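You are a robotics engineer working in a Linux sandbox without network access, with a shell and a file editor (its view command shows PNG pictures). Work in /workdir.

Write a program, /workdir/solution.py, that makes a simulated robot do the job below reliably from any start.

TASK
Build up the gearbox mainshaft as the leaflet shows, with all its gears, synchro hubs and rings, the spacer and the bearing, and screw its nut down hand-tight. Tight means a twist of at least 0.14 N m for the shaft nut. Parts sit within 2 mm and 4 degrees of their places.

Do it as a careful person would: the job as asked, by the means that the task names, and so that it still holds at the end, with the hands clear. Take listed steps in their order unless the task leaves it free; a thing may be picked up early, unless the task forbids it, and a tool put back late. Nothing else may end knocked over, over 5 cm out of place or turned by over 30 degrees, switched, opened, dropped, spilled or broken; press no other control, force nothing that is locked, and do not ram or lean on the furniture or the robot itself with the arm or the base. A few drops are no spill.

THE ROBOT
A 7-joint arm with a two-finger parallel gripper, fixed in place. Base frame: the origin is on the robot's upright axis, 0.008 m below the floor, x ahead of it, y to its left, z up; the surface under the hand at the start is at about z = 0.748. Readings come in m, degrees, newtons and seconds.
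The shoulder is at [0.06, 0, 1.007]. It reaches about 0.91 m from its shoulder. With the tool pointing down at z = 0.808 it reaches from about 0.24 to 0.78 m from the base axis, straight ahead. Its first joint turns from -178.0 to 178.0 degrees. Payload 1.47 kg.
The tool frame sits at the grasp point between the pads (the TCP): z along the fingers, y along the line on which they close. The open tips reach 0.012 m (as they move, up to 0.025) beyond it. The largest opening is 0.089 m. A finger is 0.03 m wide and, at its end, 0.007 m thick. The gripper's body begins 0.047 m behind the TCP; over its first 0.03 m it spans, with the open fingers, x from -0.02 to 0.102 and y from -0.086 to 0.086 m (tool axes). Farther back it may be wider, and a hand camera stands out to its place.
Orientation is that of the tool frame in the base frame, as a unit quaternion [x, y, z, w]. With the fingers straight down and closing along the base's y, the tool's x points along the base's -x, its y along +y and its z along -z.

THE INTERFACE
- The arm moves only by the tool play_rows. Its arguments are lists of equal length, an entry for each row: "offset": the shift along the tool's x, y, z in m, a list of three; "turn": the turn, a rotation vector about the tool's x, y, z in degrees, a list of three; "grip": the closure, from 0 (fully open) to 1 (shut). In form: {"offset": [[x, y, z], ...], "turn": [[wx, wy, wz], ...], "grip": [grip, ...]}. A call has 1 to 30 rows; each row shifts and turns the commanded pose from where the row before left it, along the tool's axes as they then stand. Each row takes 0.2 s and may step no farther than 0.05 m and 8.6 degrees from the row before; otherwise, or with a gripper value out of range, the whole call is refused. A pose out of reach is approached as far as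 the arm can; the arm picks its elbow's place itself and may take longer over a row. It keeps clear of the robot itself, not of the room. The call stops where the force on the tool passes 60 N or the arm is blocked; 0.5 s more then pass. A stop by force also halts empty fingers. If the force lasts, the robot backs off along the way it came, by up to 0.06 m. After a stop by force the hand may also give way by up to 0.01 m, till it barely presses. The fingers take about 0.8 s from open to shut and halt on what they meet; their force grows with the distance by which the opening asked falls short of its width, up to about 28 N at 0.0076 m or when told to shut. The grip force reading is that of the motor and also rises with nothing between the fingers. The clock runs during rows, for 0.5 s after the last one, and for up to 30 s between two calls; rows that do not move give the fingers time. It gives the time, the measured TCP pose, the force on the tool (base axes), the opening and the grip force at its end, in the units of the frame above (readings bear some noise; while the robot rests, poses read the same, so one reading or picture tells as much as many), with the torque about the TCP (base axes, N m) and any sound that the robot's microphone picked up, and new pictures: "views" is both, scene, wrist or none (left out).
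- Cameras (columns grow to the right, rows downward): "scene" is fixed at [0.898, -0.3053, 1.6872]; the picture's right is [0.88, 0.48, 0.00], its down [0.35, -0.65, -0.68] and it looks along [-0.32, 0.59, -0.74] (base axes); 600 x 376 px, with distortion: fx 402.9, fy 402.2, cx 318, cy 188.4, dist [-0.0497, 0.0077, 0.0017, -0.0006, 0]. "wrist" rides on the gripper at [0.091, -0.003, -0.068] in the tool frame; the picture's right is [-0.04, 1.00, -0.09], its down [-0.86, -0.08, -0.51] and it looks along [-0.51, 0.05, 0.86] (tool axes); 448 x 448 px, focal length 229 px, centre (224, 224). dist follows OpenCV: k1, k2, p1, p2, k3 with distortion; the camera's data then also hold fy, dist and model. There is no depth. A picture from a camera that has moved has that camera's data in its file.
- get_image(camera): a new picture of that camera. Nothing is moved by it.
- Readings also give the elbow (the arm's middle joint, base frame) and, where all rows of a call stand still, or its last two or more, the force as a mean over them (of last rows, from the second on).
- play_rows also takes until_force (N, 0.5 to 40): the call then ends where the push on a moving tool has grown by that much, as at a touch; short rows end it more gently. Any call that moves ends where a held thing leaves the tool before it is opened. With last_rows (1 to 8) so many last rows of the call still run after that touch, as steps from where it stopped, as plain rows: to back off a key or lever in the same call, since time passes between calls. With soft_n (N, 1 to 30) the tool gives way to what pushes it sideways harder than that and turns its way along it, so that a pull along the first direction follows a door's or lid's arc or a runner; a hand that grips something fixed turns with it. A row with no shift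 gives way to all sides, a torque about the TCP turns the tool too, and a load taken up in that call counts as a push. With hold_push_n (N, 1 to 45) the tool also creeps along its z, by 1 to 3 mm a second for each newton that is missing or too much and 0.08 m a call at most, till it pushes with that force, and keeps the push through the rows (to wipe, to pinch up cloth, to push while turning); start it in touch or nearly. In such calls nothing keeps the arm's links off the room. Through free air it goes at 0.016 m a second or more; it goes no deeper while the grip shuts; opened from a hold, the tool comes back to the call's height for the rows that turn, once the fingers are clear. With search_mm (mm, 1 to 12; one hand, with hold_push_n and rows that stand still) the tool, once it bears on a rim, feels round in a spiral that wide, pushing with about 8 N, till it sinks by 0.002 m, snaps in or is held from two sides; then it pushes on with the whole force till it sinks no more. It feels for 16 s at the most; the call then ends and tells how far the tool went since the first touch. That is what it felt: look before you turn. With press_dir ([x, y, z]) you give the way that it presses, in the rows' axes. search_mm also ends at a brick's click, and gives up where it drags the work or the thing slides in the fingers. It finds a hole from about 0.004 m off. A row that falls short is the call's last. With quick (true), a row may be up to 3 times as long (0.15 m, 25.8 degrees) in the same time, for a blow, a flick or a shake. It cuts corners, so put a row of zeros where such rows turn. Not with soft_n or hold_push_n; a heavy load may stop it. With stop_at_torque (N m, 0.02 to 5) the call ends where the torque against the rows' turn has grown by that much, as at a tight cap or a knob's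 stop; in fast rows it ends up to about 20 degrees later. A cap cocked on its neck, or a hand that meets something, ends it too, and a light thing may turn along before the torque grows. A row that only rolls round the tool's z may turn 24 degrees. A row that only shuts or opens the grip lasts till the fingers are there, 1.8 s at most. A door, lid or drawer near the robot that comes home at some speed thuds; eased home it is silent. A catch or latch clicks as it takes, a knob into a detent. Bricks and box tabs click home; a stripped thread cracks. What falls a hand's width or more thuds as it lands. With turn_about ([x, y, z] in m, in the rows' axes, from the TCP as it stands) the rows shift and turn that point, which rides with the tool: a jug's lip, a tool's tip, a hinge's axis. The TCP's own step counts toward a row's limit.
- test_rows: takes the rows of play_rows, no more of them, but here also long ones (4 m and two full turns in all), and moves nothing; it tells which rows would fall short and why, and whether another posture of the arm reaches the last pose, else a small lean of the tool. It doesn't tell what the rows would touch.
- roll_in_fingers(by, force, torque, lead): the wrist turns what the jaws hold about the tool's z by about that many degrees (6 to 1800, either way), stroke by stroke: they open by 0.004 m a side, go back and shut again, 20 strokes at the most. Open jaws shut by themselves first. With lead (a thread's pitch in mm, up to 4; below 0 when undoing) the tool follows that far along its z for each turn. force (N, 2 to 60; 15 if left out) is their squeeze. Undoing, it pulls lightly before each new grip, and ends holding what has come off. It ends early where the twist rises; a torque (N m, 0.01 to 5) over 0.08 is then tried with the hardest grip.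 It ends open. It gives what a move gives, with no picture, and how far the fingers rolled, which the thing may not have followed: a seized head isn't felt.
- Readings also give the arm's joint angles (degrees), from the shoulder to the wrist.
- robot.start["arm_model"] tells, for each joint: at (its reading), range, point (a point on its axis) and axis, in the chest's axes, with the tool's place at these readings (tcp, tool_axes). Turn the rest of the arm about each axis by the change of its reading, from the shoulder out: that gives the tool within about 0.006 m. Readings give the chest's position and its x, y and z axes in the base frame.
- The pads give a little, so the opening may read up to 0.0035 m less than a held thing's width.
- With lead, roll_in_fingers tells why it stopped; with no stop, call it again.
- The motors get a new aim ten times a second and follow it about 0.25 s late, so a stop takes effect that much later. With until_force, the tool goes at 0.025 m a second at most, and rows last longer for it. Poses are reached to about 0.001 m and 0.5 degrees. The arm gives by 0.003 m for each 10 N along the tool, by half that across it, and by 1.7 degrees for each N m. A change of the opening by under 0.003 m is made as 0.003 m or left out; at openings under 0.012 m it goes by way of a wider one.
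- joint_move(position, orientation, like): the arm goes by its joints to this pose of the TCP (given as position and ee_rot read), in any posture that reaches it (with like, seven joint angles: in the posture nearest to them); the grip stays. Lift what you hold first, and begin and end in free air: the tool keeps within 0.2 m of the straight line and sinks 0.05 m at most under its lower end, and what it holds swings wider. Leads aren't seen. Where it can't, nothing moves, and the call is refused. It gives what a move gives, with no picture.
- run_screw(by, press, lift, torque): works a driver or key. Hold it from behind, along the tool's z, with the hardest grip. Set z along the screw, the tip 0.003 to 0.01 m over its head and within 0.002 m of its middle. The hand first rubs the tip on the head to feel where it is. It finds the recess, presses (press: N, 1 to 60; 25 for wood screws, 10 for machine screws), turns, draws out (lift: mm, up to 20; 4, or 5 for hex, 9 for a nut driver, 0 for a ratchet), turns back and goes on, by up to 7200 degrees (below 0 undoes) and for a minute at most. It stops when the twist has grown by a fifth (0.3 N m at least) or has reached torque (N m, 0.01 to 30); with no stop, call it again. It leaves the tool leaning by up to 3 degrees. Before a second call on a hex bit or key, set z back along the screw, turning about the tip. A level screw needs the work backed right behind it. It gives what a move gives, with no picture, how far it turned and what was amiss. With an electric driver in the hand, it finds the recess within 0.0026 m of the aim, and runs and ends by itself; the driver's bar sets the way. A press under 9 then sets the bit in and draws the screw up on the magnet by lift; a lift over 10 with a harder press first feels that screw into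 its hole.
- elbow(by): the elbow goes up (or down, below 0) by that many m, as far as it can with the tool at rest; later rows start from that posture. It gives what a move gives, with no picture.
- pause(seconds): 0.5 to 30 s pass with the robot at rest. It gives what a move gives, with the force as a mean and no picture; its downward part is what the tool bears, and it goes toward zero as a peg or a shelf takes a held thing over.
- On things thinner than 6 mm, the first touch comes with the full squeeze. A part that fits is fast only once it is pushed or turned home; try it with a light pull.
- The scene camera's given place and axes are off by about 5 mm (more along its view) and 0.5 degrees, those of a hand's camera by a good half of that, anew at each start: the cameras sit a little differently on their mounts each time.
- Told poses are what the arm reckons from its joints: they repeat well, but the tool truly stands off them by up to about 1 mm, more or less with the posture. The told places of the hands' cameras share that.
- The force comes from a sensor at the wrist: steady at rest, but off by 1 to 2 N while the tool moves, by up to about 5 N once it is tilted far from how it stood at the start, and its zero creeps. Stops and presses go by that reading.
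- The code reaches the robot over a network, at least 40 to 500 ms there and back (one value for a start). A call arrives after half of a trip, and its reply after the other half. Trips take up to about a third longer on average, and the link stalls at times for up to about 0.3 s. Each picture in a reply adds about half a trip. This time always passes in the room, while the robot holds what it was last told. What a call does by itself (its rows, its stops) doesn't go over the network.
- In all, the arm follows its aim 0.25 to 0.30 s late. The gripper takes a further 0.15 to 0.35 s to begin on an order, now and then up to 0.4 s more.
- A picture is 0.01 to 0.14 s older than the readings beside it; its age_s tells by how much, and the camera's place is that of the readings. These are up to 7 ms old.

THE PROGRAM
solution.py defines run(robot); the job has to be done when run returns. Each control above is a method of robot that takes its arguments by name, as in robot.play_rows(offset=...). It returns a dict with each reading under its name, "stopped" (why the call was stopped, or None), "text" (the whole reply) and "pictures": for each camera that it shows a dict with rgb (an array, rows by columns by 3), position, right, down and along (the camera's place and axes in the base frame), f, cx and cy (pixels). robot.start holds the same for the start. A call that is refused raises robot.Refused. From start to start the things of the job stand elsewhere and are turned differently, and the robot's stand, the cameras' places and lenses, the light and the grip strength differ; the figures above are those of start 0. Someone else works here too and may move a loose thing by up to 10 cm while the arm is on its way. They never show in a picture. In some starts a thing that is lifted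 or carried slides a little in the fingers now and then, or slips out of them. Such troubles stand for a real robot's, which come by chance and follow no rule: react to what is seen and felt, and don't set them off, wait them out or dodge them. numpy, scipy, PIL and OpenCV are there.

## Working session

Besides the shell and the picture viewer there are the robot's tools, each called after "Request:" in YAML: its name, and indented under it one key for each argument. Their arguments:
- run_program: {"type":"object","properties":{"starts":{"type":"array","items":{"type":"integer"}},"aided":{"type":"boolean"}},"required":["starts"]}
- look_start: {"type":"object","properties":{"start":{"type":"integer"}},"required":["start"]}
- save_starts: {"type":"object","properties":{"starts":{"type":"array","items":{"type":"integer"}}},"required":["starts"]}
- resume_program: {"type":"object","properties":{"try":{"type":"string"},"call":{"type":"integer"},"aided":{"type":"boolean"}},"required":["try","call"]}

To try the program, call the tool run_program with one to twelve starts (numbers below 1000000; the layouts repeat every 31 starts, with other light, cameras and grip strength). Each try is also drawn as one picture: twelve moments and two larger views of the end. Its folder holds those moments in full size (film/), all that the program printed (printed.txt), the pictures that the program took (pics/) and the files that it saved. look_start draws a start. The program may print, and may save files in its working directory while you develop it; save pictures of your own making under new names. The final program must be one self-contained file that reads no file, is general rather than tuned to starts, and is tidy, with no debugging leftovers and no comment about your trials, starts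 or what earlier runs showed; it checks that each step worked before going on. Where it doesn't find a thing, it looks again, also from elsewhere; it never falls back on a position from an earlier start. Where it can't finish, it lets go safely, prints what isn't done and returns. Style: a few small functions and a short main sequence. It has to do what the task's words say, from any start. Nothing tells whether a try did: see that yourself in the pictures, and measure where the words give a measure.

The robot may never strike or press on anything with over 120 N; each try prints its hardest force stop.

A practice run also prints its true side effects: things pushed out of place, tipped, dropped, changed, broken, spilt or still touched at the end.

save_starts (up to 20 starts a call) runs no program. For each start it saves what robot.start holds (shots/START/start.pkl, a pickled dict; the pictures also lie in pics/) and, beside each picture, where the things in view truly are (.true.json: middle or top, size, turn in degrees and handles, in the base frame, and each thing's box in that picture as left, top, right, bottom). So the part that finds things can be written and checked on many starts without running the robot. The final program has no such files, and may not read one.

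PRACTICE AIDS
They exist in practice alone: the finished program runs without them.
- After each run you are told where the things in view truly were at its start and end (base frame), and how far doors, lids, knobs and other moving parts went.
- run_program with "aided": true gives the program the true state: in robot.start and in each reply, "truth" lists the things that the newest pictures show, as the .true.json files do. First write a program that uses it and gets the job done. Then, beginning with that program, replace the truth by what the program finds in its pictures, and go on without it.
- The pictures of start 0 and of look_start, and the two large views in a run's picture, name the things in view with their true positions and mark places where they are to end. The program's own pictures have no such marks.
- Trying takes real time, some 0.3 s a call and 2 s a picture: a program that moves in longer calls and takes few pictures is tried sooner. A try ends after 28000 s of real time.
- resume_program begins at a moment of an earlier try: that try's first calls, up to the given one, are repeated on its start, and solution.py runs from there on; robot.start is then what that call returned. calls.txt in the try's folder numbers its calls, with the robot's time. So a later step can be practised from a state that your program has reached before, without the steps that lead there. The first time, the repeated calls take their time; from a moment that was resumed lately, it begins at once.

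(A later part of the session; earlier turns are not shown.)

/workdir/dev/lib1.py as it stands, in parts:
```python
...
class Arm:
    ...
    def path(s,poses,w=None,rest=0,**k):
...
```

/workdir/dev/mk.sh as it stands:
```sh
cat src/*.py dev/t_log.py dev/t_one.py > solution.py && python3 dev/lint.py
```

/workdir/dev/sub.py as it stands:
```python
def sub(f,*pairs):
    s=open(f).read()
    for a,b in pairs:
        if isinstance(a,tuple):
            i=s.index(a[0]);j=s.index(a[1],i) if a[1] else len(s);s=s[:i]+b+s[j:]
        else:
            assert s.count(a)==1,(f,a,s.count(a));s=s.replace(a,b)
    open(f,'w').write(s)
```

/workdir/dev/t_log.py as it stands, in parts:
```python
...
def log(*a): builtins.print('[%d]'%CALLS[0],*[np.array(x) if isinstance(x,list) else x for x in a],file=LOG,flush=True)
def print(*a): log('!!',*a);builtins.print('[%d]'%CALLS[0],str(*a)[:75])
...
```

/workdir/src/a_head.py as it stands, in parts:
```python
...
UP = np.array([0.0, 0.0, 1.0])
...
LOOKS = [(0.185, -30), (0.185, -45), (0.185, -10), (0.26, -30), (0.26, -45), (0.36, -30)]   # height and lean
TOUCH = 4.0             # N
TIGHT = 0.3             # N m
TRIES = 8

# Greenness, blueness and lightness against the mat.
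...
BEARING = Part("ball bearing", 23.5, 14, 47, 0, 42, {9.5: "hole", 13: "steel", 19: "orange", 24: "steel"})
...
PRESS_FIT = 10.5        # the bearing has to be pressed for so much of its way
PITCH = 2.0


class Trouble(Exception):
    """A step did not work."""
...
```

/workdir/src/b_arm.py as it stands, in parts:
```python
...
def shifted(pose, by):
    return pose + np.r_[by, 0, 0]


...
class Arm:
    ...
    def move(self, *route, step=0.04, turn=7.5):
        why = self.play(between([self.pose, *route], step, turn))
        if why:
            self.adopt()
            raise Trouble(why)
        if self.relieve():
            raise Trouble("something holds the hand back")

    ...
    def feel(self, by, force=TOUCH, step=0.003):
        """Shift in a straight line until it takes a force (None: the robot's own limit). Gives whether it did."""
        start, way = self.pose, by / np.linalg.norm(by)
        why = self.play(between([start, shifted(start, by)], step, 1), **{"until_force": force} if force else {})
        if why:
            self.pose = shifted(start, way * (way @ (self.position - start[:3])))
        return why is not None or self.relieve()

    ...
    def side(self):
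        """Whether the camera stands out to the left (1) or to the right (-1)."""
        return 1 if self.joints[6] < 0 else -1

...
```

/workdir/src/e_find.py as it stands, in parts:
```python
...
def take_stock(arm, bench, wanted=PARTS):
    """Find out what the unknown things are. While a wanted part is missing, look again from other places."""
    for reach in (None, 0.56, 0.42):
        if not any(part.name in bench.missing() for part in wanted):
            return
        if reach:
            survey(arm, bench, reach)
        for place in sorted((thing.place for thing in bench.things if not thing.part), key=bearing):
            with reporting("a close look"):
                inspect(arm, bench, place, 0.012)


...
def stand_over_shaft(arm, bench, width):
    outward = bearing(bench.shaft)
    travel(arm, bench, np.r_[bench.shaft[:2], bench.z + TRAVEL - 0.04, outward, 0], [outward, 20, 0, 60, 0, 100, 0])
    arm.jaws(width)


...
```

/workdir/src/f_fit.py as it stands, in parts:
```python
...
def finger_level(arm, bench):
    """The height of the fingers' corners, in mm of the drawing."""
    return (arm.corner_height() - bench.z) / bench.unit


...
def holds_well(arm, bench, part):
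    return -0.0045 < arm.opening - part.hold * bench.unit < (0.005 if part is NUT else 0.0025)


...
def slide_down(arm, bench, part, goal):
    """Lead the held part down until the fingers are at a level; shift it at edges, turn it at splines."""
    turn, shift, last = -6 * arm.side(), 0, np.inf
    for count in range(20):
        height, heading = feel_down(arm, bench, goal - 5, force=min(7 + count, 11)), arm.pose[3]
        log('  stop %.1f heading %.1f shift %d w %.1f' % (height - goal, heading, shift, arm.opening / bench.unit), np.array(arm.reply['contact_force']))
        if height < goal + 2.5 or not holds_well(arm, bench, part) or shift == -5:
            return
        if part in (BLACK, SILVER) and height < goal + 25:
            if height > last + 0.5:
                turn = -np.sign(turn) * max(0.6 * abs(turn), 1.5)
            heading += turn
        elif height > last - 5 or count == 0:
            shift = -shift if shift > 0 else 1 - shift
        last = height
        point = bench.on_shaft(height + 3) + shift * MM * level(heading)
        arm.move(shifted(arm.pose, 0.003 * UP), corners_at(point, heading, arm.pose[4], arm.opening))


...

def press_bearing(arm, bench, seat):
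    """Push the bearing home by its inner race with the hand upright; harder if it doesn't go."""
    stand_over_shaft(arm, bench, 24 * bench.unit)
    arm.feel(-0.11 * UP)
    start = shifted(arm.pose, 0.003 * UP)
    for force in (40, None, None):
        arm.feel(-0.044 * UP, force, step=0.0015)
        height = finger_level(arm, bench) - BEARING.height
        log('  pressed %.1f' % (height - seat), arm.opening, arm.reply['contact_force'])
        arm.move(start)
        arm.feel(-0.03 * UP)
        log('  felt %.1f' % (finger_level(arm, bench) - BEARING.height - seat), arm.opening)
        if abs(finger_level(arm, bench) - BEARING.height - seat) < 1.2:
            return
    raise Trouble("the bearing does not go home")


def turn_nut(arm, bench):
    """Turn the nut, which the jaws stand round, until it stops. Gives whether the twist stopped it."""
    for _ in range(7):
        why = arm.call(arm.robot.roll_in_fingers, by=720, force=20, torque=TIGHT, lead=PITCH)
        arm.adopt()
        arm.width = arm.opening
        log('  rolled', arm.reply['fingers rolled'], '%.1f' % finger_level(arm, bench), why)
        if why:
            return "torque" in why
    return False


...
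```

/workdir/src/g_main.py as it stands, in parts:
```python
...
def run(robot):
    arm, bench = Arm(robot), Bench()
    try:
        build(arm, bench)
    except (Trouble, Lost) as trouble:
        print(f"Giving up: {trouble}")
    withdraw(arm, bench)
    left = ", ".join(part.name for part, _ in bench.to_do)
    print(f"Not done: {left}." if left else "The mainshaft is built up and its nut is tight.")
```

View /workdir/runs/036_start227/film.png

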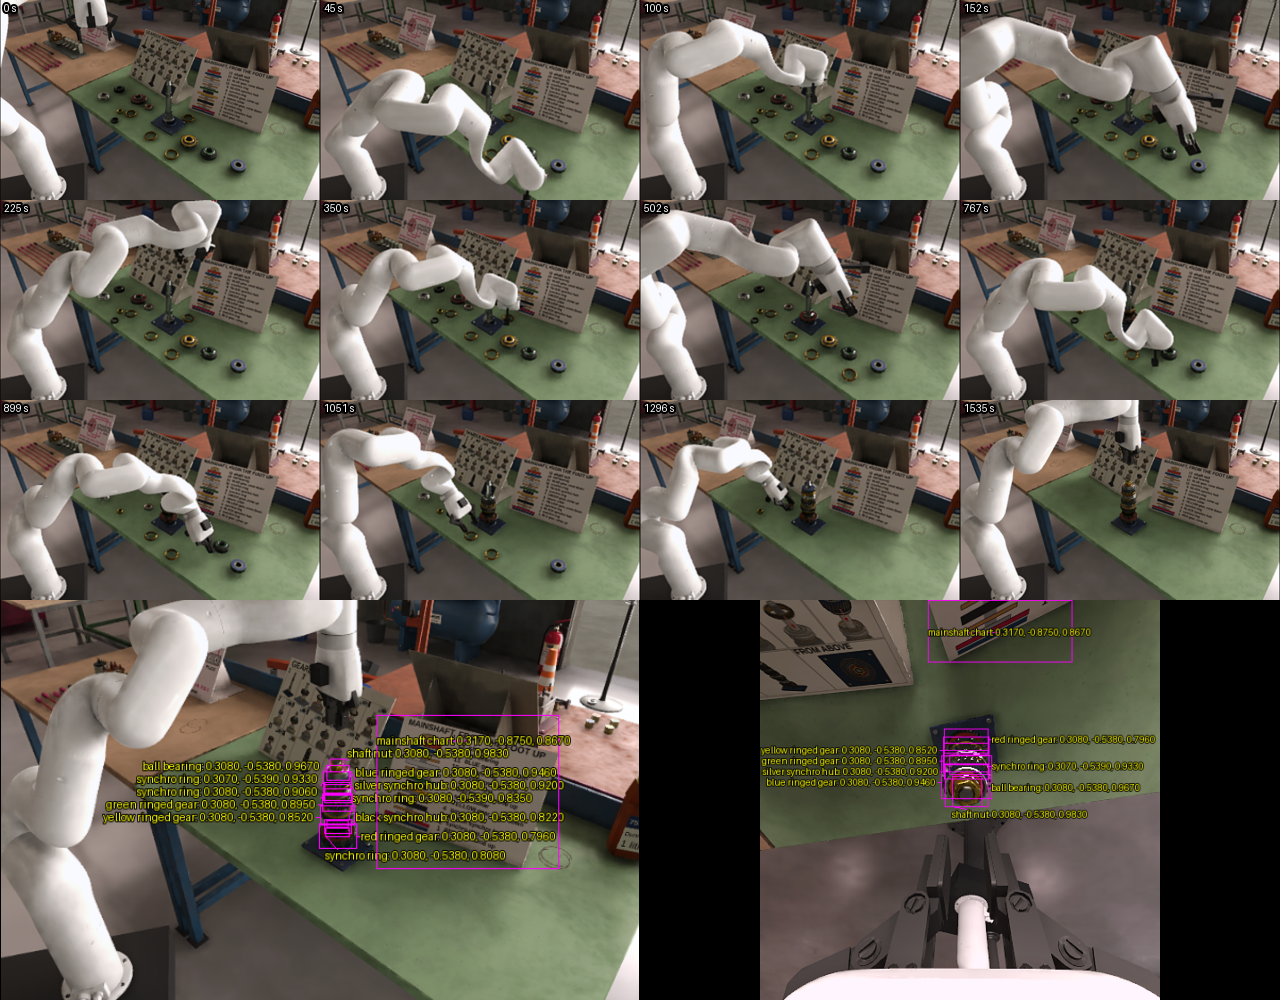

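```bash
cd /workdir && cat > dev/hubs.py <<'E'
import glob,re,sys
for f in sorted(sum([glob.glob(f'runs/{r}_*/log.txt') for r in sys.argv[1:]],[])):
    cur=None;out=[]
    for l in open(f):
        if 'pick' in l:
            cur=[l.split('pick ')[1][:3]] if 'hub' in l else None
            if cur: out.append(cur)
        elif cur and ' stop ' in l: cur.append(re.search(r'stop (\S+)',l)[1])
        elif cur and 'top off' in l: cur.append('T'+l.split()[-1])
    for c in out: print(f[5:-8],*c)
E
python3 dev/hubs.py 036; sed -n '/pick black hub/,/out of reach/p' runs/036_start227/log.txt | cut -c1-100
```

```text
036_start217 bla 20.2 19.8 20.7 20.2 19.6 18.4 17.0 15.8 0.3 T-0.4
036_start217 sil 20.2 21.1 20.7 20.2 18.9 17.9 16.9 -0.1 T-0.2
036_start218 bla 21.5 20.6 19.7 0.6 T-0.2
036_start218 sil 20.7 20.9 20.7 21.0 20.1 18.8 16.7 -0.4 T0.1
036_start219 bla 15.9 18.9 16.8 15.6 -0.3 T-0.2
036_start219 sil T-9.0
036_start219 sil 20.6 19.1 17.5 0.2 T-0.2
036_start220 bla 22.5 22.5 22.5 22.3 22.2 20.4 19.0 0.8 T-0.2
036_start220 sil 20.1 20.4 20.3 19.9 17.9 16.4 -1.0 T-0.2
036_start221 bla 22.1 20.9 19.5 17.5 1.2 T-0.4
036_start221 sil 16.8 18.3 17.5 16.1 -0.5 T-0.4
036_start222 bla 16.5 18.2 17.0 16.2 14.7 -1.0 T-0.1
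036_start222 sil 21.2 21.2 21.1 20.9 19.0 16.7 -0.9 T-0.1
036_start223 bla T-8.2
036_start223 bla 19.1 19.7 19.8 18.9 0.2 T-0.2
036_start223 sil 20.9 20.9 21.0 21.1 19.0 17.2 -0.2 T-0.3
036_start224 bla 20.5 20.1 20.7 20.1 18.8 17.7 16.9 0.1 T-0.4
036_start224 sil 0.5 T-0.0
036_start225 bla T-7.5
036_start225 bla 0.0 T-0.4
036_start225 sil 0.5 T-0.3
036_start226 bla 18.7 20.3 19.5 18.3 17.3 16.2 -0.2 T-0.1
036_start226 sil 16.4 -0.4 T0.1
036_start227 bla 20.8 20.4 20.5 20.0 20.3 19.8 20.3 20.3 20.7 20.4 20.6 20.1 T-0.1
036_start227 sil 19.7 18.0 0.2 T-0.0
036_start228 bla 20.1 20.2 20.1 18.6 16.8 15.6 15.9 16.8 15.7 13.8 -1.1 T0.1
036_start228 sil 19.6 20.5 20.0 19.1 17.9 16.9 15.5 -1.6 T-0.1
[229] pick black hub r 0.70 aside -130 lean 43 room 17 corner 0.0 False
[233]   width 58.9
[234]   route [0.427 0.251 0.139 0.   ]
[241]   stop 20.8 heading -185.3 shift 0 w 58.3 [-0.5  0.9 -3.5]
[243]   stop 20.4 heading -179.3 shift 0 w 58.3 [-0.9  1.  -3.1]
[245]   stop 20.5 heading -173.3 shift 0 w 58.3 [-1.2  3.2 -2.3]
[247]   stop 20.0 heading -167.3 shift 0 w 58.3 [-1.6  4.1 -2.8]
[249]   stop 20.3 heading -161.3 shift 0 w 58.0 [-0.9  3.8 -2.9]
[251]   stop 19.8 heading -155.3 shift 0 w 58.0 [-1.7  4.4 -3. ]
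[253]   stop 20.3 heading -149.3 shift 0 w 58.0 [-1.1  5.  -0.8]
[255]   stop 20.3 heading -143.3 shift 0 w 58.0 [-1.3  4.4 -1. ]
[257]   stop 20.7 heading -137.3 shift 0 w 58.0 [-3.   6.6 -1. ]
[259]   stop 20.4 heading -131.3 shift 0 w 58.0 [-2.2  5.5 -2.2]
[261]   stop 20.6 heading -125.3 shift 0 w 58.0 [-4.2 11.1 -0.1]
[263]   stop 20.1 heading -119.3 shift 0 w 58.0 [-2.7  5.2 -2. ]
[264] SHORT n: row 2 (row 2: the arm is stretched; short by 0.001 m and 5.0 degrees) [ 0.308 -0.54  
[264] !! black hub: out of reach
```

```bash
cd /workdir && python3 - <<'E'
import sys;sys.path.insert(0,'dev')
from sub import sub
sub('src/f_fit.py',("    turn, shift, last = -6 * arm.side(), 0, np.inf\n","    first_heading, turn, shift, last = arm.pose[3], -6 * arm.side(), 0, np.inf\n"),
("""        if height < goal + 2.5 or not holds_well(arm, bench, part) or shift == -5:
""","""        all_tried = shift == -5 or abs(heading - first_heading) > 62
        if height < goal + 2.5 or all_tried or not holds_well(arm, bench, part):
"""))
E
sh dev/mk.sh
```

```text
unused: {'time'} lines 1205 long [1205]
```

Request:
run_program:
  starts: [229,230,231,232,233,234,235,236,237,238,239,240]

```text
start 229: the program ran to its end; ended at 1424 s after 519 calls; force stops 0; side effects: none; picture: runs/037_start229/film.png
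truly, at the start (base frame, m): red ringed gear middle [0.615, -0.267, 0.759], turned 45.0 degrees; synchro ring middle [0.424, 0.009, 0.751], turned 153.0 degrees; black synchro hub middle [0.673, 0.13, 0.757], turned -154.0 degrees; synchro ring middle [0.228, 0.478, 0.751], turned 87.0 degrees; yellow ringed gear middle [0.224, 0.351, 0.763], turned -89.0 degrees; spacer collar middle [0.18, 0.288, 0.751], turned 127.0 degrees; green ringed gear middle [0.322, 0.259, 0.758], turned 178.0 degrees; synchro ring middle [0.496, 0.315, 0.751], turned -179.0 degrees; silver synchro hub middle [0.327, 0.407, 0.757], turned -103.0 degrees; synchro ring middle [0.614, 0.191, 0.751], turned 73.0 degrees; blue ringed gear middle [0.378, 0.094, 0.758], turned 54.0 degrees; ball bearing middle [0.471, -0.071, 0.753], turned -76.0 degrees; shaft nut middle [0.659, -0.011, 0.753], turned -175.0 degrees
truly, at the end (base frame, m): red ringed gear middle [0.44, 0.215, 0.796], turned 93.0 degrees; synchro ring middle [0.441, 0.215, 0.925], turned 61.0 degrees; black synchro hub middle [0.44, 0.216, 0.82], turned -117.0 degrees; synchro ring middle [0.44, 0.215, 0.807], turned -13.0 degrees; yellow ringed gear middle [0.44, 0.216, 0.849], turned -7.0 degrees; green ringed gear middle [0.44, 0.215, 0.889], turned -155.0 degrees; silver synchro hub middle [0.44, 0.215, 0.913], turned -60.0 degrees; synchro ring middle [0.441, 0.215, 0.9], turned 63.0 degrees; blue ringed gear middle [0.44, 0.216, 0.937], turned -21.0 degrees; ball bearing middle [0.44, 0.215, 0.957], turned 78.0 degrees; shaft nut middle [0.44, 0.215, 0.972], turned -102.0 degrees
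[518] The mainshaft is built up and its nut is tight.

start 230: the program ran to its end; ended at 1356 s after 528 calls; force stops 0; side effects: none; picture: runs/037_start230/film.png
truly, at the start (base frame, m): red ringed gear middle [0.531, -0.178, 0.747], turned 90.0 degrees; synchro ring middle [0.637, -0.24, 0.739], turned 173.0 degrees; black synchro hub middle [0.499, 0.305, 0.745], turned -91.0 degrees; synchro ring middle [0.38, 0.548, 0.739], turned -111.0 degrees; yellow ringed gear middle [0.621, 0.496, 0.751], turned -117.0 degrees; spacer collar middle [0.389, 0.398, 0.739], turned 133.0 degrees; green ringed gear middle [0.713, 0.098, 0.746], turned -106.0 degrees; synchro ring middle [0.48, -0.076, 0.739], turned -163.0 degrees; silver synchro hub middle [0.565, -0.059, 0.745], turned 163.0 degrees; synchro ring middle [0.668, -0.007, 0.739], turned -81.0 degrees; blue ringed gear middle [0.487, 0.028, 0.746], turned -125.0 degrees; ball bearing middle [0.445, 0.114, 0.741], turned 130.0 degrees; shaft nut middle [0.832, -0.08, 0.741], turned -178.0 degrees
truly, at the end (base frame, m): red ringed gear middle [0.575, 0.113, 0.782], turned 63.0 degrees; synchro ring middle [0.575, 0.113, 0.906], turned -169.0 degrees; yellow ringed gear middle [0.575, 0.113, 0.833], turned -125.0 degrees; green ringed gear middle [0.575, 0.113, 0.871], turned -112.0 degrees; silver synchro hub middle [0.575, 0.113, 0.894], turned 163.0 degrees; blue ringed gear middle [0.575, 0.113, 0.917], turned 168.0 degrees; ball bearing middle [0.575, 0.113, 0.936], turned 174.0 degrees; shaft nut middle [0.575, 0.113, 0.951], turned 157.0 degrees
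[528] The mainshaft is built up and its nut is tight.

start 231: the program ran to its end; ended at 1377 s after 570 calls; force stops 0; side effects: none; picture: runs/037_start231/film.png
truly, at the start (base frame, m): red ringed gear middle [0.428, 0.326, 0.76], turned -149.0 degrees; synchro ring middle [0.405, 0.424, 0.751], turned 74.0 degrees; black synchro hub middle [0.246, 0.506, 0.758], turned -89.0 degrees; synchro ring middle [0.699, 0.055, 0.751], turned 29.0 degrees; yellow ringed gear middle [0.694, -0.2, 0.764], turned 93.0 degrees; spacer collar middle [0.224, 0.402, 0.751], turned 44.0 degrees; green ringed gear middle [0.594, 0.294, 0.759], turned 164.0 degrees; synchro ring middle [0.872, -0.034, 0.751], turned 79.0 degrees; silver synchro hub middle [0.608, -0.078, 0.758], turned -80.0 degrees; synchro ring middle [0.479, 0.044, 0.751], turned -88.0 degrees; blue ringed gear middle [0.674, 0.194, 0.759], turned -175.0 degrees; ball bearing middle [0.568, 0.408, 0.754], turned -41.0 degrees; shaft nut middle [0.421, 0.108, 0.754], turned -72.0 degrees
truly, at the end (base frame, m): red ringed gear middle [0.549, 0.181, 0.799], turned -115.0 degrees; yellow ringed gear middle [0.549, 0.181, 0.855], turned 146.0 degrees; green ringed gear middle [0.549, 0.181, 0.897], turned -144.0 degrees; synchro ring middle [0.55, 0.181, 0.935], turned 123.0 degrees; silver synchro hub middle [0.549, 0.18, 0.923], turned -55.0 degrees; blue ringed gear middle [0.55, 0.18, 0.948], turned 161.0 degrees; ball bearing middle [0.55, 0.181, 0.969], turned -56.0 degrees; shaft nut middle [0.549, 0.18, 0.985], turned -7.0 degrees
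[172] synchro ring: stopped in row 20: the held thing left the tool; the commande
[356] green gear: it does not sit right in the fingers
[570] The mainshaft is built up and its nut is tight.

start 232: the program ran to its end; ended at 1273 s after 469 calls; force stops 0; side effects: none; picture: runs/037_start232/film.png
truly, at the start (base frame, m): red ringed gear middle [0.531, 0.443, 0.749], turned 76.0 degrees; synchro ring middle [0.367, 0.337, 0.741], turned -17.0 degrees; black synchro hub middle [0.544, -0.216, 0.747], turned -43.0 degrees; synchro ring middle [0.373, 0.158, 0.741], turned 41.0 degrees; yellow ringed gear middle [0.563, 0.349, 0.754], turned 119.0 degrees; spacer collar middle [0.59, -0.099, 0.741], turned 169.0 degrees; green ringed gear middle [0.407, 0.606, 0.749], turned -31.0 degrees; synchro ring middle [0.323, 0.632, 0.741], turned -53.0 degrees; silver synchro hub middle [0.501, 0.03, 0.747], turned -32.0 degrees; synchro ring middle [0.662, -0.096, 0.741], turned -166.0 degrees; blue ringed gear middle [0.357, 0.469, 0.749], turned 173.0 degrees; ball bearing middle [0.437, -0.11, 0.743], turned 52.0 degrees; shaft nut middle [0.645, 0.126, 0.743], turned -80.0 degrees
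truly, at the end (base frame, m): red ringed gear middle [0.514, 0.208, 0.788], turned 53.0 degrees; yellow ringed gear middle [0.514, 0.208, 0.844], turned 124.0 degrees; green ringed gear middle [0.514, 0.208, 0.886], turned -80.0 degrees; silver synchro hub middle [0.513, 0.208, 0.912], turned -81.0 degrees; synchro ring middle [0.513, 0.208, 0.925], turned -153.0 degrees; blue ringed gear middle [0.514, 0.208, 0.937], turned 106.0 degrees; ball bearing middle [0.514, 0.208, 0.958], turned -150.0 degrees; shaft nut middle [0.513, 0.208, 0.974], turned -111.0 degrees
[469] The mainshaft is built up and its nut is tight.

start 233: the program ran to its end; ended at 1198 s after 477 calls; force stops 1, the hardest at 63 N; side effects: none; picture: runs/037_start233/film.png
truly, at the start (base frame, m): red ringed gear middle [0.15, 0.531, 0.748], turned -12.0 degrees; synchro ring middle [0.181, 0.751, 0.74], turned -178.0 degrees; black synchro hub middle [0.442, 0.537, 0.746], turned -119.0 degrees; synchro ring middle [0.138, 0.658, 0.74], turned 140.0 degrees; yellow ringed gear middle [-0.06, 0.718, 0.752], turned -42.0 degrees; spacer collar middle [0.174, 0.367, 0.74], turned -149.0 degrees; green ringed gear middle [0.69, 0.153, 0.747], turned -41.0 degrees; synchro ring middle [0.498, 0.151, 0.74], turned -134.0 degrees; silver synchro hub middle [0.582, 0.22, 0.746], turned -9.0 degrees; synchro ring middle [0.41, 0.257, 0.74], turned -53.0 degrees; blue ringed gear middle [0.269, 0.332, 0.747], turned 133.0 degrees; ball bearing middle [0.557, 0.023, 0.742], turned 66.0 degrees; shaft nut middle [0.034, 0.543, 0.742], turned -103.0 degrees
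truly, at the end (base frame, m): red ringed gear middle [0.316, 0.436, 0.784], turned 3.0 degrees; synchro ring middle [0.316, 0.436, 0.821], turned 144.0 degrees; black synchro hub middle [0.316, 0.436, 0.809], turned -114.0 degrees; synchro ring middle [0.316, 0.436, 0.796], turned 123.0 degrees; yellow ringed gear middle [0.316, 0.436, 0.837], turned -61.0 degrees; green ringed gear middle [0.316, 0.436, 0.877], turned 0.0 degrees; synchro ring middle [0.315, 0.435, 0.913], turned -167.0 degrees; silver synchro hub middle [0.316, 0.435, 0.901], turned 68.0 degrees; synchro ring middle [0.316, 0.435, 0.888], turned -125.0 degrees; blue ringed gear middle [0.316, 0.435, 0.925], turned 137.0 degrees; ball bearing middle [0.316, 0.435, 0.945], turned 172.0 degrees; shaft nut middle [0.316, 0.435, 0.96], turned -96.0 degrees
[477] The mainshaft is built up and its nut is tight.

start 234: the program ran to its end; ended at 1663 s after 687 calls; force stops 0; side effects: none; picture: runs/037_start234/film.png
truly, at the start (base frame, m): red ringed gear middle [0.664, 0.155, 0.752], turned 105.0 degrees; synchro ring middle [0.624, 0.327, 0.744], turned 13.0 degrees; black synchro hub middle [0.319, 0.113, 0.75], turned -59.0 degrees; synchro ring middle [0.447, 0.49, 0.744], turned -121.0 degrees; yellow ringed gear middle [0.402, -0.23, 0.756], turned -102.0 degrees; spacer collar middle [0.643, 0.036, 0.744], turned 9.0 degrees; green ringed gear middle [0.525, 0.566, 0.751], turned -74.0 degrees; synchro ring middle [0.522, 0.441, 0.744], turned 160.0 degrees; silver synchro hub middle [0.397, -0.099, 0.75], turned -112.0 degrees; synchro ring middle [0.496, 0.038, 0.744], turned -108.0 degrees; blue ringed gear middle [0.425, 0.354, 0.751], turned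 148.0 degrees; ball bearing middle [0.383, 0.684, 0.746], turned -166.0 degrees; shaft nut middle [0.45, 0.146, 0.746], turned 117.0 degrees
truly, at the end (base frame, m): red ringed gear middle [0.487, 0.235, 0.79], turned 103.0 degrees; yellow ringed gear middle [0.488, 0.235, 0.845], turned -163.0 degrees; green ringed gear middle [0.488, 0.235, 0.886], turned -116.0 degrees; silver synchro hub middle [0.488, 0.235, 0.911], turned -155.0 degrees; synchro ring middle [0.488, 0.235, 0.924], turned -179.0 degrees; blue ringed gear middle [0.487, 0.235, 0.936], turned -176.0 degrees; ball bearing middle [0.487, 0.235, 0.956], turned 178.0 degrees; shaft nut middle [0.487, 0.235, 0.972], turned -24.0 degrees
[324] spacer collar: stopped in row 16: the held thing left the tool; the command
[451] silver hub: stopped in row 4: the held thing left the tool; the commanded p
[506] silver hub: stopped in row 8: the held thing left the tool; the commanded p
[687] The mainshaft is built up and its nut is tight.

start 235: the program ran to its end; ended at 1211 s after 519 calls; force stops 0; side effects: none; picture: runs/037_start235/film.png
truly, at the start (base frame, m): red ringed gear middle [0.414, 0.47, 0.758], turned -45.0 degrees; synchro ring middle [0.32, 0.381, 0.751], turned 34.0 degrees; black synchro hub middle [0.606, 0.205, 0.756], turned -79.0 degrees; synchro ring middle [0.255, 0.472, 0.751], turned 163.0 degrees; yellow ringed gear middle [0.732, 0.158, 0.762], turned -47.0 degrees; spacer collar middle [0.649, 0.089, 0.751], turned 154.0 degrees; green ringed gear middle [0.505, 0.159, 0.758], turned -146.0 degrees; synchro ring middle [0.567, 0.093, 0.751], turned -153.0 degrees; silver synchro hub middle [0.324, 0.592, 0.756], turned -61.0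 degrees; synchro ring middle [0.797, 0.053, 0.751], turned -41.0 degrees; blue ringed gear middle [0.241, 0.656, 0.758], turned -18.0 degrees; ball bearing middle [0.574, 0.338, 0.753], turned -180.0 degrees; shaft nut middle [0.384, 0.246, 0.753], turned 167.0 degrees
truly, at the end (base frame, m): red ringed gear middle [0.472, 0.357, 0.792], turned -35.0 degrees; yellow ringed gear middle [0.472, 0.357, 0.841], turned -34.0 degrees; green ringed gear middle [0.472, 0.357, 0.878], turned -53.0 degrees; silver synchro hub middle [0.472, 0.356, 0.901], turned -47.0 degrees; synchro ring middle [0.472, 0.356, 0.912], turned 16.0 degrees; blue ringed gear middle [0.472, 0.357, 0.923], turned -38.0 degrees; ball bearing middle [0.472, 0.357, 0.941], turned 147.0 degrees; shaft nut middle [0.472, 0.356, 0.955], turned 37.0 degrees
[353] silver hub: stopped in row 7: the held thing left the tool; the commanded p
[519] The mainshaft is built up and its nut is tight.

start 236: the program ran to its end; ended at 1594 s after 628 calls; force stops 1, the hardest at 63 N; side effects: none; picture: runs/037_start236/film.png
truly, at the start (base frame, m): red ringed gear middle [0.575, 0.101, 0.745], turned 53.0 degrees; synchro ring middle [0.545, 0.456, 0.737], turned -166.0 degrees; black synchro hub middle [0.093, 0.636, 0.743], turned 172.0 degrees; synchro ring middle [0.3, 0.666, 0.737], turned 18.0 degrees; yellow ringed gear middle [0.703, -0.027, 0.749], turned -63.0 degrees; spacer collar middle [0.433, 0.019, 0.737], turned 123.0 degrees; green ringed gear middle [0.229, 0.456, 0.744], turned -81.0 degrees; synchro ring middle [0.426, 0.156, 0.737], turned -91.0 degrees; silver synchro hub middle [0.257, 0.37, 0.743], turned 72.0 degrees; synchro ring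 middle [0.503, 0.235, 0.737], turned 133.0 degrees; blue ringed gear middle [0.357, 0.497, 0.744], turned -153.0 degrees; ball bearing middle [0.145, 0.547, 0.739], turned -130.0 degrees; shaft nut middle [0.363, 0.231, 0.739], turned 86.0 degrees
truly, at the end (base frame, m): red ringed gear middle [0.402, 0.379, 0.779], turned 38.0 degrees; yellow ringed gear middle [0.401, 0.379, 0.829], turned -4.0 degrees; green ringed gear middle [0.402, 0.379, 0.867], turned -21.0 degrees; synchro ring middle [0.402, 0.379, 0.901], turned 49.0 degrees; silver synchro hub middle [0.402, 0.379, 0.889], turned 120.0 degrees; blue ringed gear middle [0.402, 0.379, 0.912], turned -136.0 degrees; ball bearing middle [0.402, 0.379, 0.931], turned 175.0 degrees; shaft nut middle [0.401, 0.379, 0.945], turned 5.0 degrees
[189] black hub: stopped in row 4: the held thing left the tool; the commanded po
[528] ball bearing: stopped in row 5: the held thing left the tool; the commanded
[628] The mainshaft is built up and its nut is tight.

start 237: the program ran to its end; ended at 1302 s after 504 calls; force stops 0; side effects: none; picture: runs/037_start237/film.png
truly, at the start (base frame, m): red ringed gear middle [0.217, -0.469, 0.751], turned -61.0 degrees; synchro ring middle [0.377, -0.259, 0.743], turned -71.0 degrees; black synchro hub middle [0.317, -0.548, 0.749], turned 45.0 degrees; synchro ring middle [0.591, -0.157, 0.743], turned -77.0 degrees; yellow ringed gear middle [0.441, -0.168, 0.755], turned 9.0 degrees; spacer collar middle [0.195, -0.652, 0.743], turned 143.0 degrees; green ringed gear middle [0.332, -0.395, 0.751], turned -6.0 degrees; synchro ring middle [0.166, -0.723, 0.743], turned -170.0 degrees; silver synchro hub middle [0.67, -0.262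, 0.749], turned -60.0 degrees; synchro ring middle [0.635, 0.026, 0.743], turned 140.0 degrees; blue ringed gear middle [0.334, -0.737, 0.751], turned -31.0 degrees; ball bearing middle [0.497, -0.519, 0.745], turned 47.0 degrees; shaft nut middle [0.523, -0.446, 0.745], turned 157.0 degrees
truly, at the end (base frame, m): red ringed gear middle [0.399, -0.449, 0.786], turned -99.0 degrees; yellow ringed gear middle [0.4, -0.45, 0.836], turned 51.0 degrees; green ringed gear middle [0.4, -0.449, 0.874], turned 27.0 degrees; synchro ring middle [0.4, -0.45, 0.909], turned -159.0 degrees; silver synchro hub middle [0.4, -0.45, 0.897], turned -65.0 degrees; blue ringed gear middle [0.4, -0.449, 0.92], turned -35.0 degrees; ball bearing middle [0.4, -0.449, 0.939], turned 68.0 degrees; shaft nut middle [0.4, -0.449, 0.953], turned -178.0 degrees
[503] The mainshaft is built up and its nut is tight.

start 238: the program ran to its end; ended at 1347 s after 507 calls; force stops 0; side effects: none; picture: runs/037_start238/film.png
truly, at the start (base frame, m): red ringed gear middle [0.581, 0.228, 0.761], turned 76.0 degrees; synchro ring middle [0.412, 0.546, 0.753], turned -139.0 degrees; black synchro hub middle [0.418, 0.342, 0.759], turned -141.0 degrees; synchro ring middle [0.474, 0.22, 0.753], turned 115.0 degrees; yellow ringed gear middle [0.317, 0.469, 0.766], turned -25.0 degrees; spacer collar middle [0.248, 0.558, 0.753], turned 6.0 degrees; green ringed gear middle [0.389, 0.674, 0.761], turned -56.0 degrees; synchro ring middle [0.641, 0.426, 0.753], turned -26.0 degrees; silver synchro hub middle [0.86, 0.017, 0.759], turned -56.0 degrees; synchro ring middle [0.727, -0.066, 0.753], turned 109.0 degrees; blue ringed gear middle [0.68, 0.124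, 0.761], turned 125.0 degrees; ball bearing middle [0.547, 0.122, 0.755], turned -92.0 degrees; shaft nut middle [0.458, 0.487, 0.755], turned 94.0 degrees
truly, at the end (base frame, m): red ringed gear middle [0.552, 0.347, 0.8], turned 64.0 degrees; yellow ringed gear middle [0.552, 0.348, 0.857], turned -96.0 degrees; green ringed gear middle [0.552, 0.348, 0.9], turned -104.0 degrees; silver synchro hub middle [0.552, 0.347, 0.925], turned -57.0 degrees; synchro ring middle [0.553, 0.347, 0.938], turned 145.0 degrees; blue ringed gear middle [0.552, 0.347, 0.95], turned 141.0 degrees; ball bearing middle [0.552, 0.347, 0.972], turned -126.0 degrees; shaft nut middle [0.552, 0.347, 0.988], turned 112.0 degrees
[507] The mainshaft is built up and its nut is tight.

start 239: the program ran to its end; ended at 1327 s after 596 calls; force stops 0; side effects: none; picture: runs/037_start239/film.png
truly, at the start (base frame, m): red ringed gear middle [0.373, 0.508, 0.743], turned -91.0 degrees; synchro ring middle [0.327, 0.275, 0.735], turned 134.0 degrees; black synchro hub middle [0.738, 0.147, 0.741], turned 43.0 degrees; synchro ring middle [0.232, 0.374, 0.735], turned -142.0 degrees; yellow ringed gear middle [0.253, 0.491, 0.747], turned 90.0 degrees; spacer collar middle [0.637, 0.037, 0.735], turned 69.0 degrees; green ringed gear middle [0.369, 0.365, 0.742], turned -96.0 degrees; synchro ring middle [0.411, 0.193, 0.735], turned -169.0 degrees; silver synchro hub middle [0.565, 0.199, 0.741], turned 157.0 degrees; synchro ring middle [0.775, -0.028, 0.735], turned -17.0 degrees; blue ringed gear middle [0.877, 0.07, 0.742], turned -78.0 degrees; ball bearing middle [0.249, 0.584, 0.737], turned 141.0 degrees; shaft nut middle [0.503, 0.128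, 0.737], turned 65.0 degrees
truly, at the end (base frame, m): red ringed gear middle [0.5, 0.284, 0.778], turned -113.0 degrees; yellow ringed gear middle [0.5, 0.284, 0.828], turned 13.0 degrees; green ringed gear middle [0.5, 0.284, 0.867], turned -39.0 degrees; silver synchro hub middle [0.5, 0.284, 0.89], turned 135.0 degrees; synchro ring middle [0.5, 0.284, 0.901], turned 0.0 degrees; blue ringed gear middle [0.5, 0.284, 0.913], turned -19.0 degrees; ball bearing middle [0.5, 0.284, 0.931], turned 111.0 degrees; shaft nut middle [0.5, 0.284, 0.946], turned -145.0 degrees
[154] red gear: stopped in row 4: the held thing left the tool; the commanded pos
[488] blue gear: stopped in row 7: the held thing left the tool; the commanded po
[596] The mainshaft is built up and its nut is tight.

start 240: the program ran to its end; ended at 1398 s after 609 calls; force stops 0; side effects: none; picture: runs/037_start240/film.png
truly, at the start (base frame, m): red ringed gear middle [0.545, 0.35, 0.745], turned 69.0 degrees; synchro ring middle [0.315, 0.537, 0.736], turned -120.0 degrees; black synchro hub middle [0.255, 0.401, 0.743], turned 87.0 degrees; synchro ring middle [0.485, 0.423, 0.736], turned 127.0 degrees; yellow ringed gear middle [0.576, 0.053, 0.749], turned -174.0 degrees; spacer collar middle [0.482, 0.148, 0.736], turned -7.0 degrees; green ringed gear middle [0.269, 0.273, 0.744], turned -157.0 degrees; synchro ring middle [0.745, -0.035, 0.736], turned -47.0 degrees; silver synchro hub middle [0.371, 0.141, 0.743], turned 160.0 degrees; synchro ring middle [0.592, 0.237, 0.736], turned -47.0 degrees; blue ringed gear middle [0.352, 0.373, 0.744], turned -137.0 degrees; ball bearing middle [0.335, 0.619, 0.738], turned -74.0 degrees; shaft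 nut middle [0.39, 0.491, 0.738], turned 17.0 degrees
truly, at the end (base frame, m): red ringed gear middle [0.432, 0.289, 0.783], turned 54.0 degrees; black synchro hub middle [0.432, 0.289, 0.809], turned 125.0 degrees; yellow ringed gear middle [0.432, 0.289, 0.839], turned 170.0 degrees; green ringed gear middle [0.432, 0.289, 0.882], turned -79.0 degrees; synchro ring middle [0.432, 0.289, 0.92], turned 9.0 degrees; silver synchro hub middle [0.432, 0.289, 0.907], turned 69.0 degrees; blue ringed gear middle [0.432, 0.289, 0.933], turned -86.0 degrees; ball bearing middle [0.432, 0.289, 0.954], turned -107.0 degrees; shaft nut middle [0.432, 0.289, 0.97], turned 126.0 degrees
[351] synchro ring: stopped in row 7: the held thing left the tool; the commanded
[609] The mainshaft is built up and its nut is tight.
```

```bash
cd /workdir; for s in 233 236; do echo == $s; grep -B3 -A3 'STOP.*force' runs/037_start$s/log.txt | cut -c1-170; done; for f in runs/03[67]_*/log.txt; do echo $(echo $f | cut -c15-17) $(grep -E 'pressed|felt' $f | awk '{print $3}') '|' $(grep rolled $f | awk '{s+=$3;h=$4} END {print s,h}') $(grep 'top off' $f | tail -1 | awk '{print $5}') $(grep -c POCKET $f) $(grep -c REFUSED $f) $(grep -c 'route None' $f); done
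```

```text
== 233
[437]   top off by 10.8
[442]   pressed 3.9 0.0204 [-1.8 -0.6  2.6]
[444]   felt 3.9 0.0244
[445] STOP stopped in row 30: the force on the tool passed its limit at 63 N (the readings are from after the stop); the  [0.317 0.438 0.977]
[445]   pressed -0.2 0.022 [-1. -2.  4.]
[447]   felt -0.1 0.0248
[457] pick shaft nut r 0.54 aside 15 lean 0 room 176 corner 0.0 False
== 236
[589]   top off by 10.9
[594]   pressed 3.3 0.0276 [-0.2  0.9  1.5]
[596]   felt 3.4 0.0227
[597] STOP stopped in row 29: the force on the tool passed its limit at 63 N (the readings are from after the stop); the  [0.404 0.38  0.963]
[597]   pressed 0.1 0.0199 [-1.2  1.7  0.9]
[599]   felt -0.1 0.0227
[610] pick shaft nut r 0.38 aside 20 lean 0 room 31 corner 0.0 True
217 -0.1 -0.1 | 2277 218.4 0.3 0 0 0
218 -0.0 0.1 | 2008 219.7 0.3 0 0 0
219 -0.2 -0.2 | 2131 220.5 -0.1 0 0 0
220 -0.1 -0.2 | 1985 220.5 0.0 0 0 0
221 0.2 -0.0 | 1865 218.1 0.1 0 0 0
222 0.9 0.9 | 2619 219.4 0.2 0 0 0
223 -0.1 -0.1 | 1906 218.2 0.0 0 0 0
224 0.2 -0.2 | 2619 218.3 0.2 0 0 0
225 -0.3 -0.2 | 2242 218.6 0.2 0 0 0
226 0.0 0.1 | 1806 218.1 0.3 0 0 0
227 -0.1 -0.3 | 1816 218.5 0.1 1 0 1
228 0.0 -0.3 | 1807 218.6 -0.0 0 0 0
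229 0.2 -0.2 | 2492 219.3 0.2 0 1 0
230 -0.2 0.1 | 2228 217.9 0.4 0 0 0
231 0.0 0.1 | 2132 219.5 0.2 0 0 0
232 0.6 0.3 | 1772 220.8 0.2 0 0 0
233 3.9 3.9 -0.2 -0.1 | 2439 219.6 0.1 0 0 0
234 -0.3 -0.1 | 2413 221.7 0.2 0 0 0
235 -0.3 -0.1 | 1959 217.5 0.1 0 0 0
236 3.3 3.4 0.1 -0.1 | 2223 220.0 0.2 0 0 0
237 0.1 0.0 | 2099 218.7 0.3 0 1 0
238 -0.2 -0.3 | 2090 218.1 0.0 1 0 1
239 0.1 -0.2 | 2024 217.9 0.0 0 0 0
240 -0.3 -0.2 | 2387 218.9 0.0 0 0 0
```

```bash
cd /workdir && cat runs/03[67]_*/log.txt | grep SOUND | sed 's/^\[[0-9]*\] //' | cut -c1-90 | sort | uniq -c; rm -rf src_v2; cp -r src src_v2
sed -i -E 's/([^_a-z ]| )bearing\(/\1azimuth(/g; s/key=bearing\)/key=azimuth)/' src/*.py
python3 - <<'E'
import sys;sys.path.insert(0,'dev')
from sub import sub
sub('src/f_fit.py',(("def press_bearing","def turn_nut"),'''def press_bearing(arm, bench, seat):
    """Push the bearing home by its inner race with the hand upright; harder if it doesn't go."""
    stand_over_shaft(arm, bench, 24 * bench.unit)
    arm.feel(-0.11 * UP)
    start = shifted(arm.pose, 0.003 * UP)
    for force, leeway in ((40, 0.6), (None, 0.6), (None, 1.2)):
        arm.feel(-0.044 * UP, force, step=0.0015)
        arm.move(start)
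        arm.feel(-0.03 * UP)
        log('  felt %.1f' % (finger_level(arm, bench) - BEARING.height - seat), arm.opening)
        if abs(finger_level(arm, bench) - BEARING.height - seat) < leeway:
            return
    raise Trouble("the bearing does not go home")


'''))
sub('src/a_head.py',("TOUCH = 4.0             # N\n","TOUCH = 4.0             # the force that counts as a touch, in N\n"),
("TIGHT = 0.3             # N m\n","TIGHT = 0.3             # the twist that the nut is given, in N m\n"),
("TRIES = 8\n","TRIES = 8               # how often a part is checked and tried again\n"),
("PITCH = 2.0\n","PITCH = 2.0             # how far the hand follows the nut in a turn\n"))
sub('src/g_main.py',("    except (Trouble, Lost) as trouble:\n","    except Exception as trouble:        # whatever it was, the hand has to let go and get clear\n"))
E
grep -n "bearing" src/*.py | cut -c1-150; sh dev/final.sh; cat dev/lint.py
```

```text
      4 SOUND thud
src/a_head.py:55:BEARING = Part("ball bearing", 23.5, 14, 47, 0, 42, {9.5: "hole", 13: "steel", 19: "orange", 24: "steel"})
src/a_head.py:61:PRESS_FIT = 10.5        # the bearing has to be pressed for so much of its way
src/f_fit.py:230:def press_bearing(arm, bench, seat):
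src/f_fit.py:231:    """Push the bearing home by its inner race with the hand upright; harder if it doesn't go."""
src/f_fit.py:242:    raise Trouble("the bearing does not go home")
src/g_main.py:29:            insist(press_bearing, arm, bench, seat)
unused: set() lines 1155 long []
import ast,builtins,sys,symtable
src=open('solution.py').read();top=symtable.symtable(src,'s','exec')
defined={s.get_name() for s in top.get_symbols() if s.is_assigned() or s.is_imported() or s.is_namespace()}|set(dir(builtins));used=set()
def walk(t):
    for s in t.get_symbols():
        if s.is_global() and s.is_referenced():
            used.add(s.get_name())
            if s.get_name() not in defined: print('UNDEFINED',s.get_name(),'in',t.get_name())
    for c in t.get_children(): walk(c)
walk(top);print('unused:',defined-used-set(dir(builtins))-{'run'},'lines',src.count('\n'),'long',[i+1 for i,l in enumerate(src.split('\n')) if len(l)>120 and 'log(' not in l])
```

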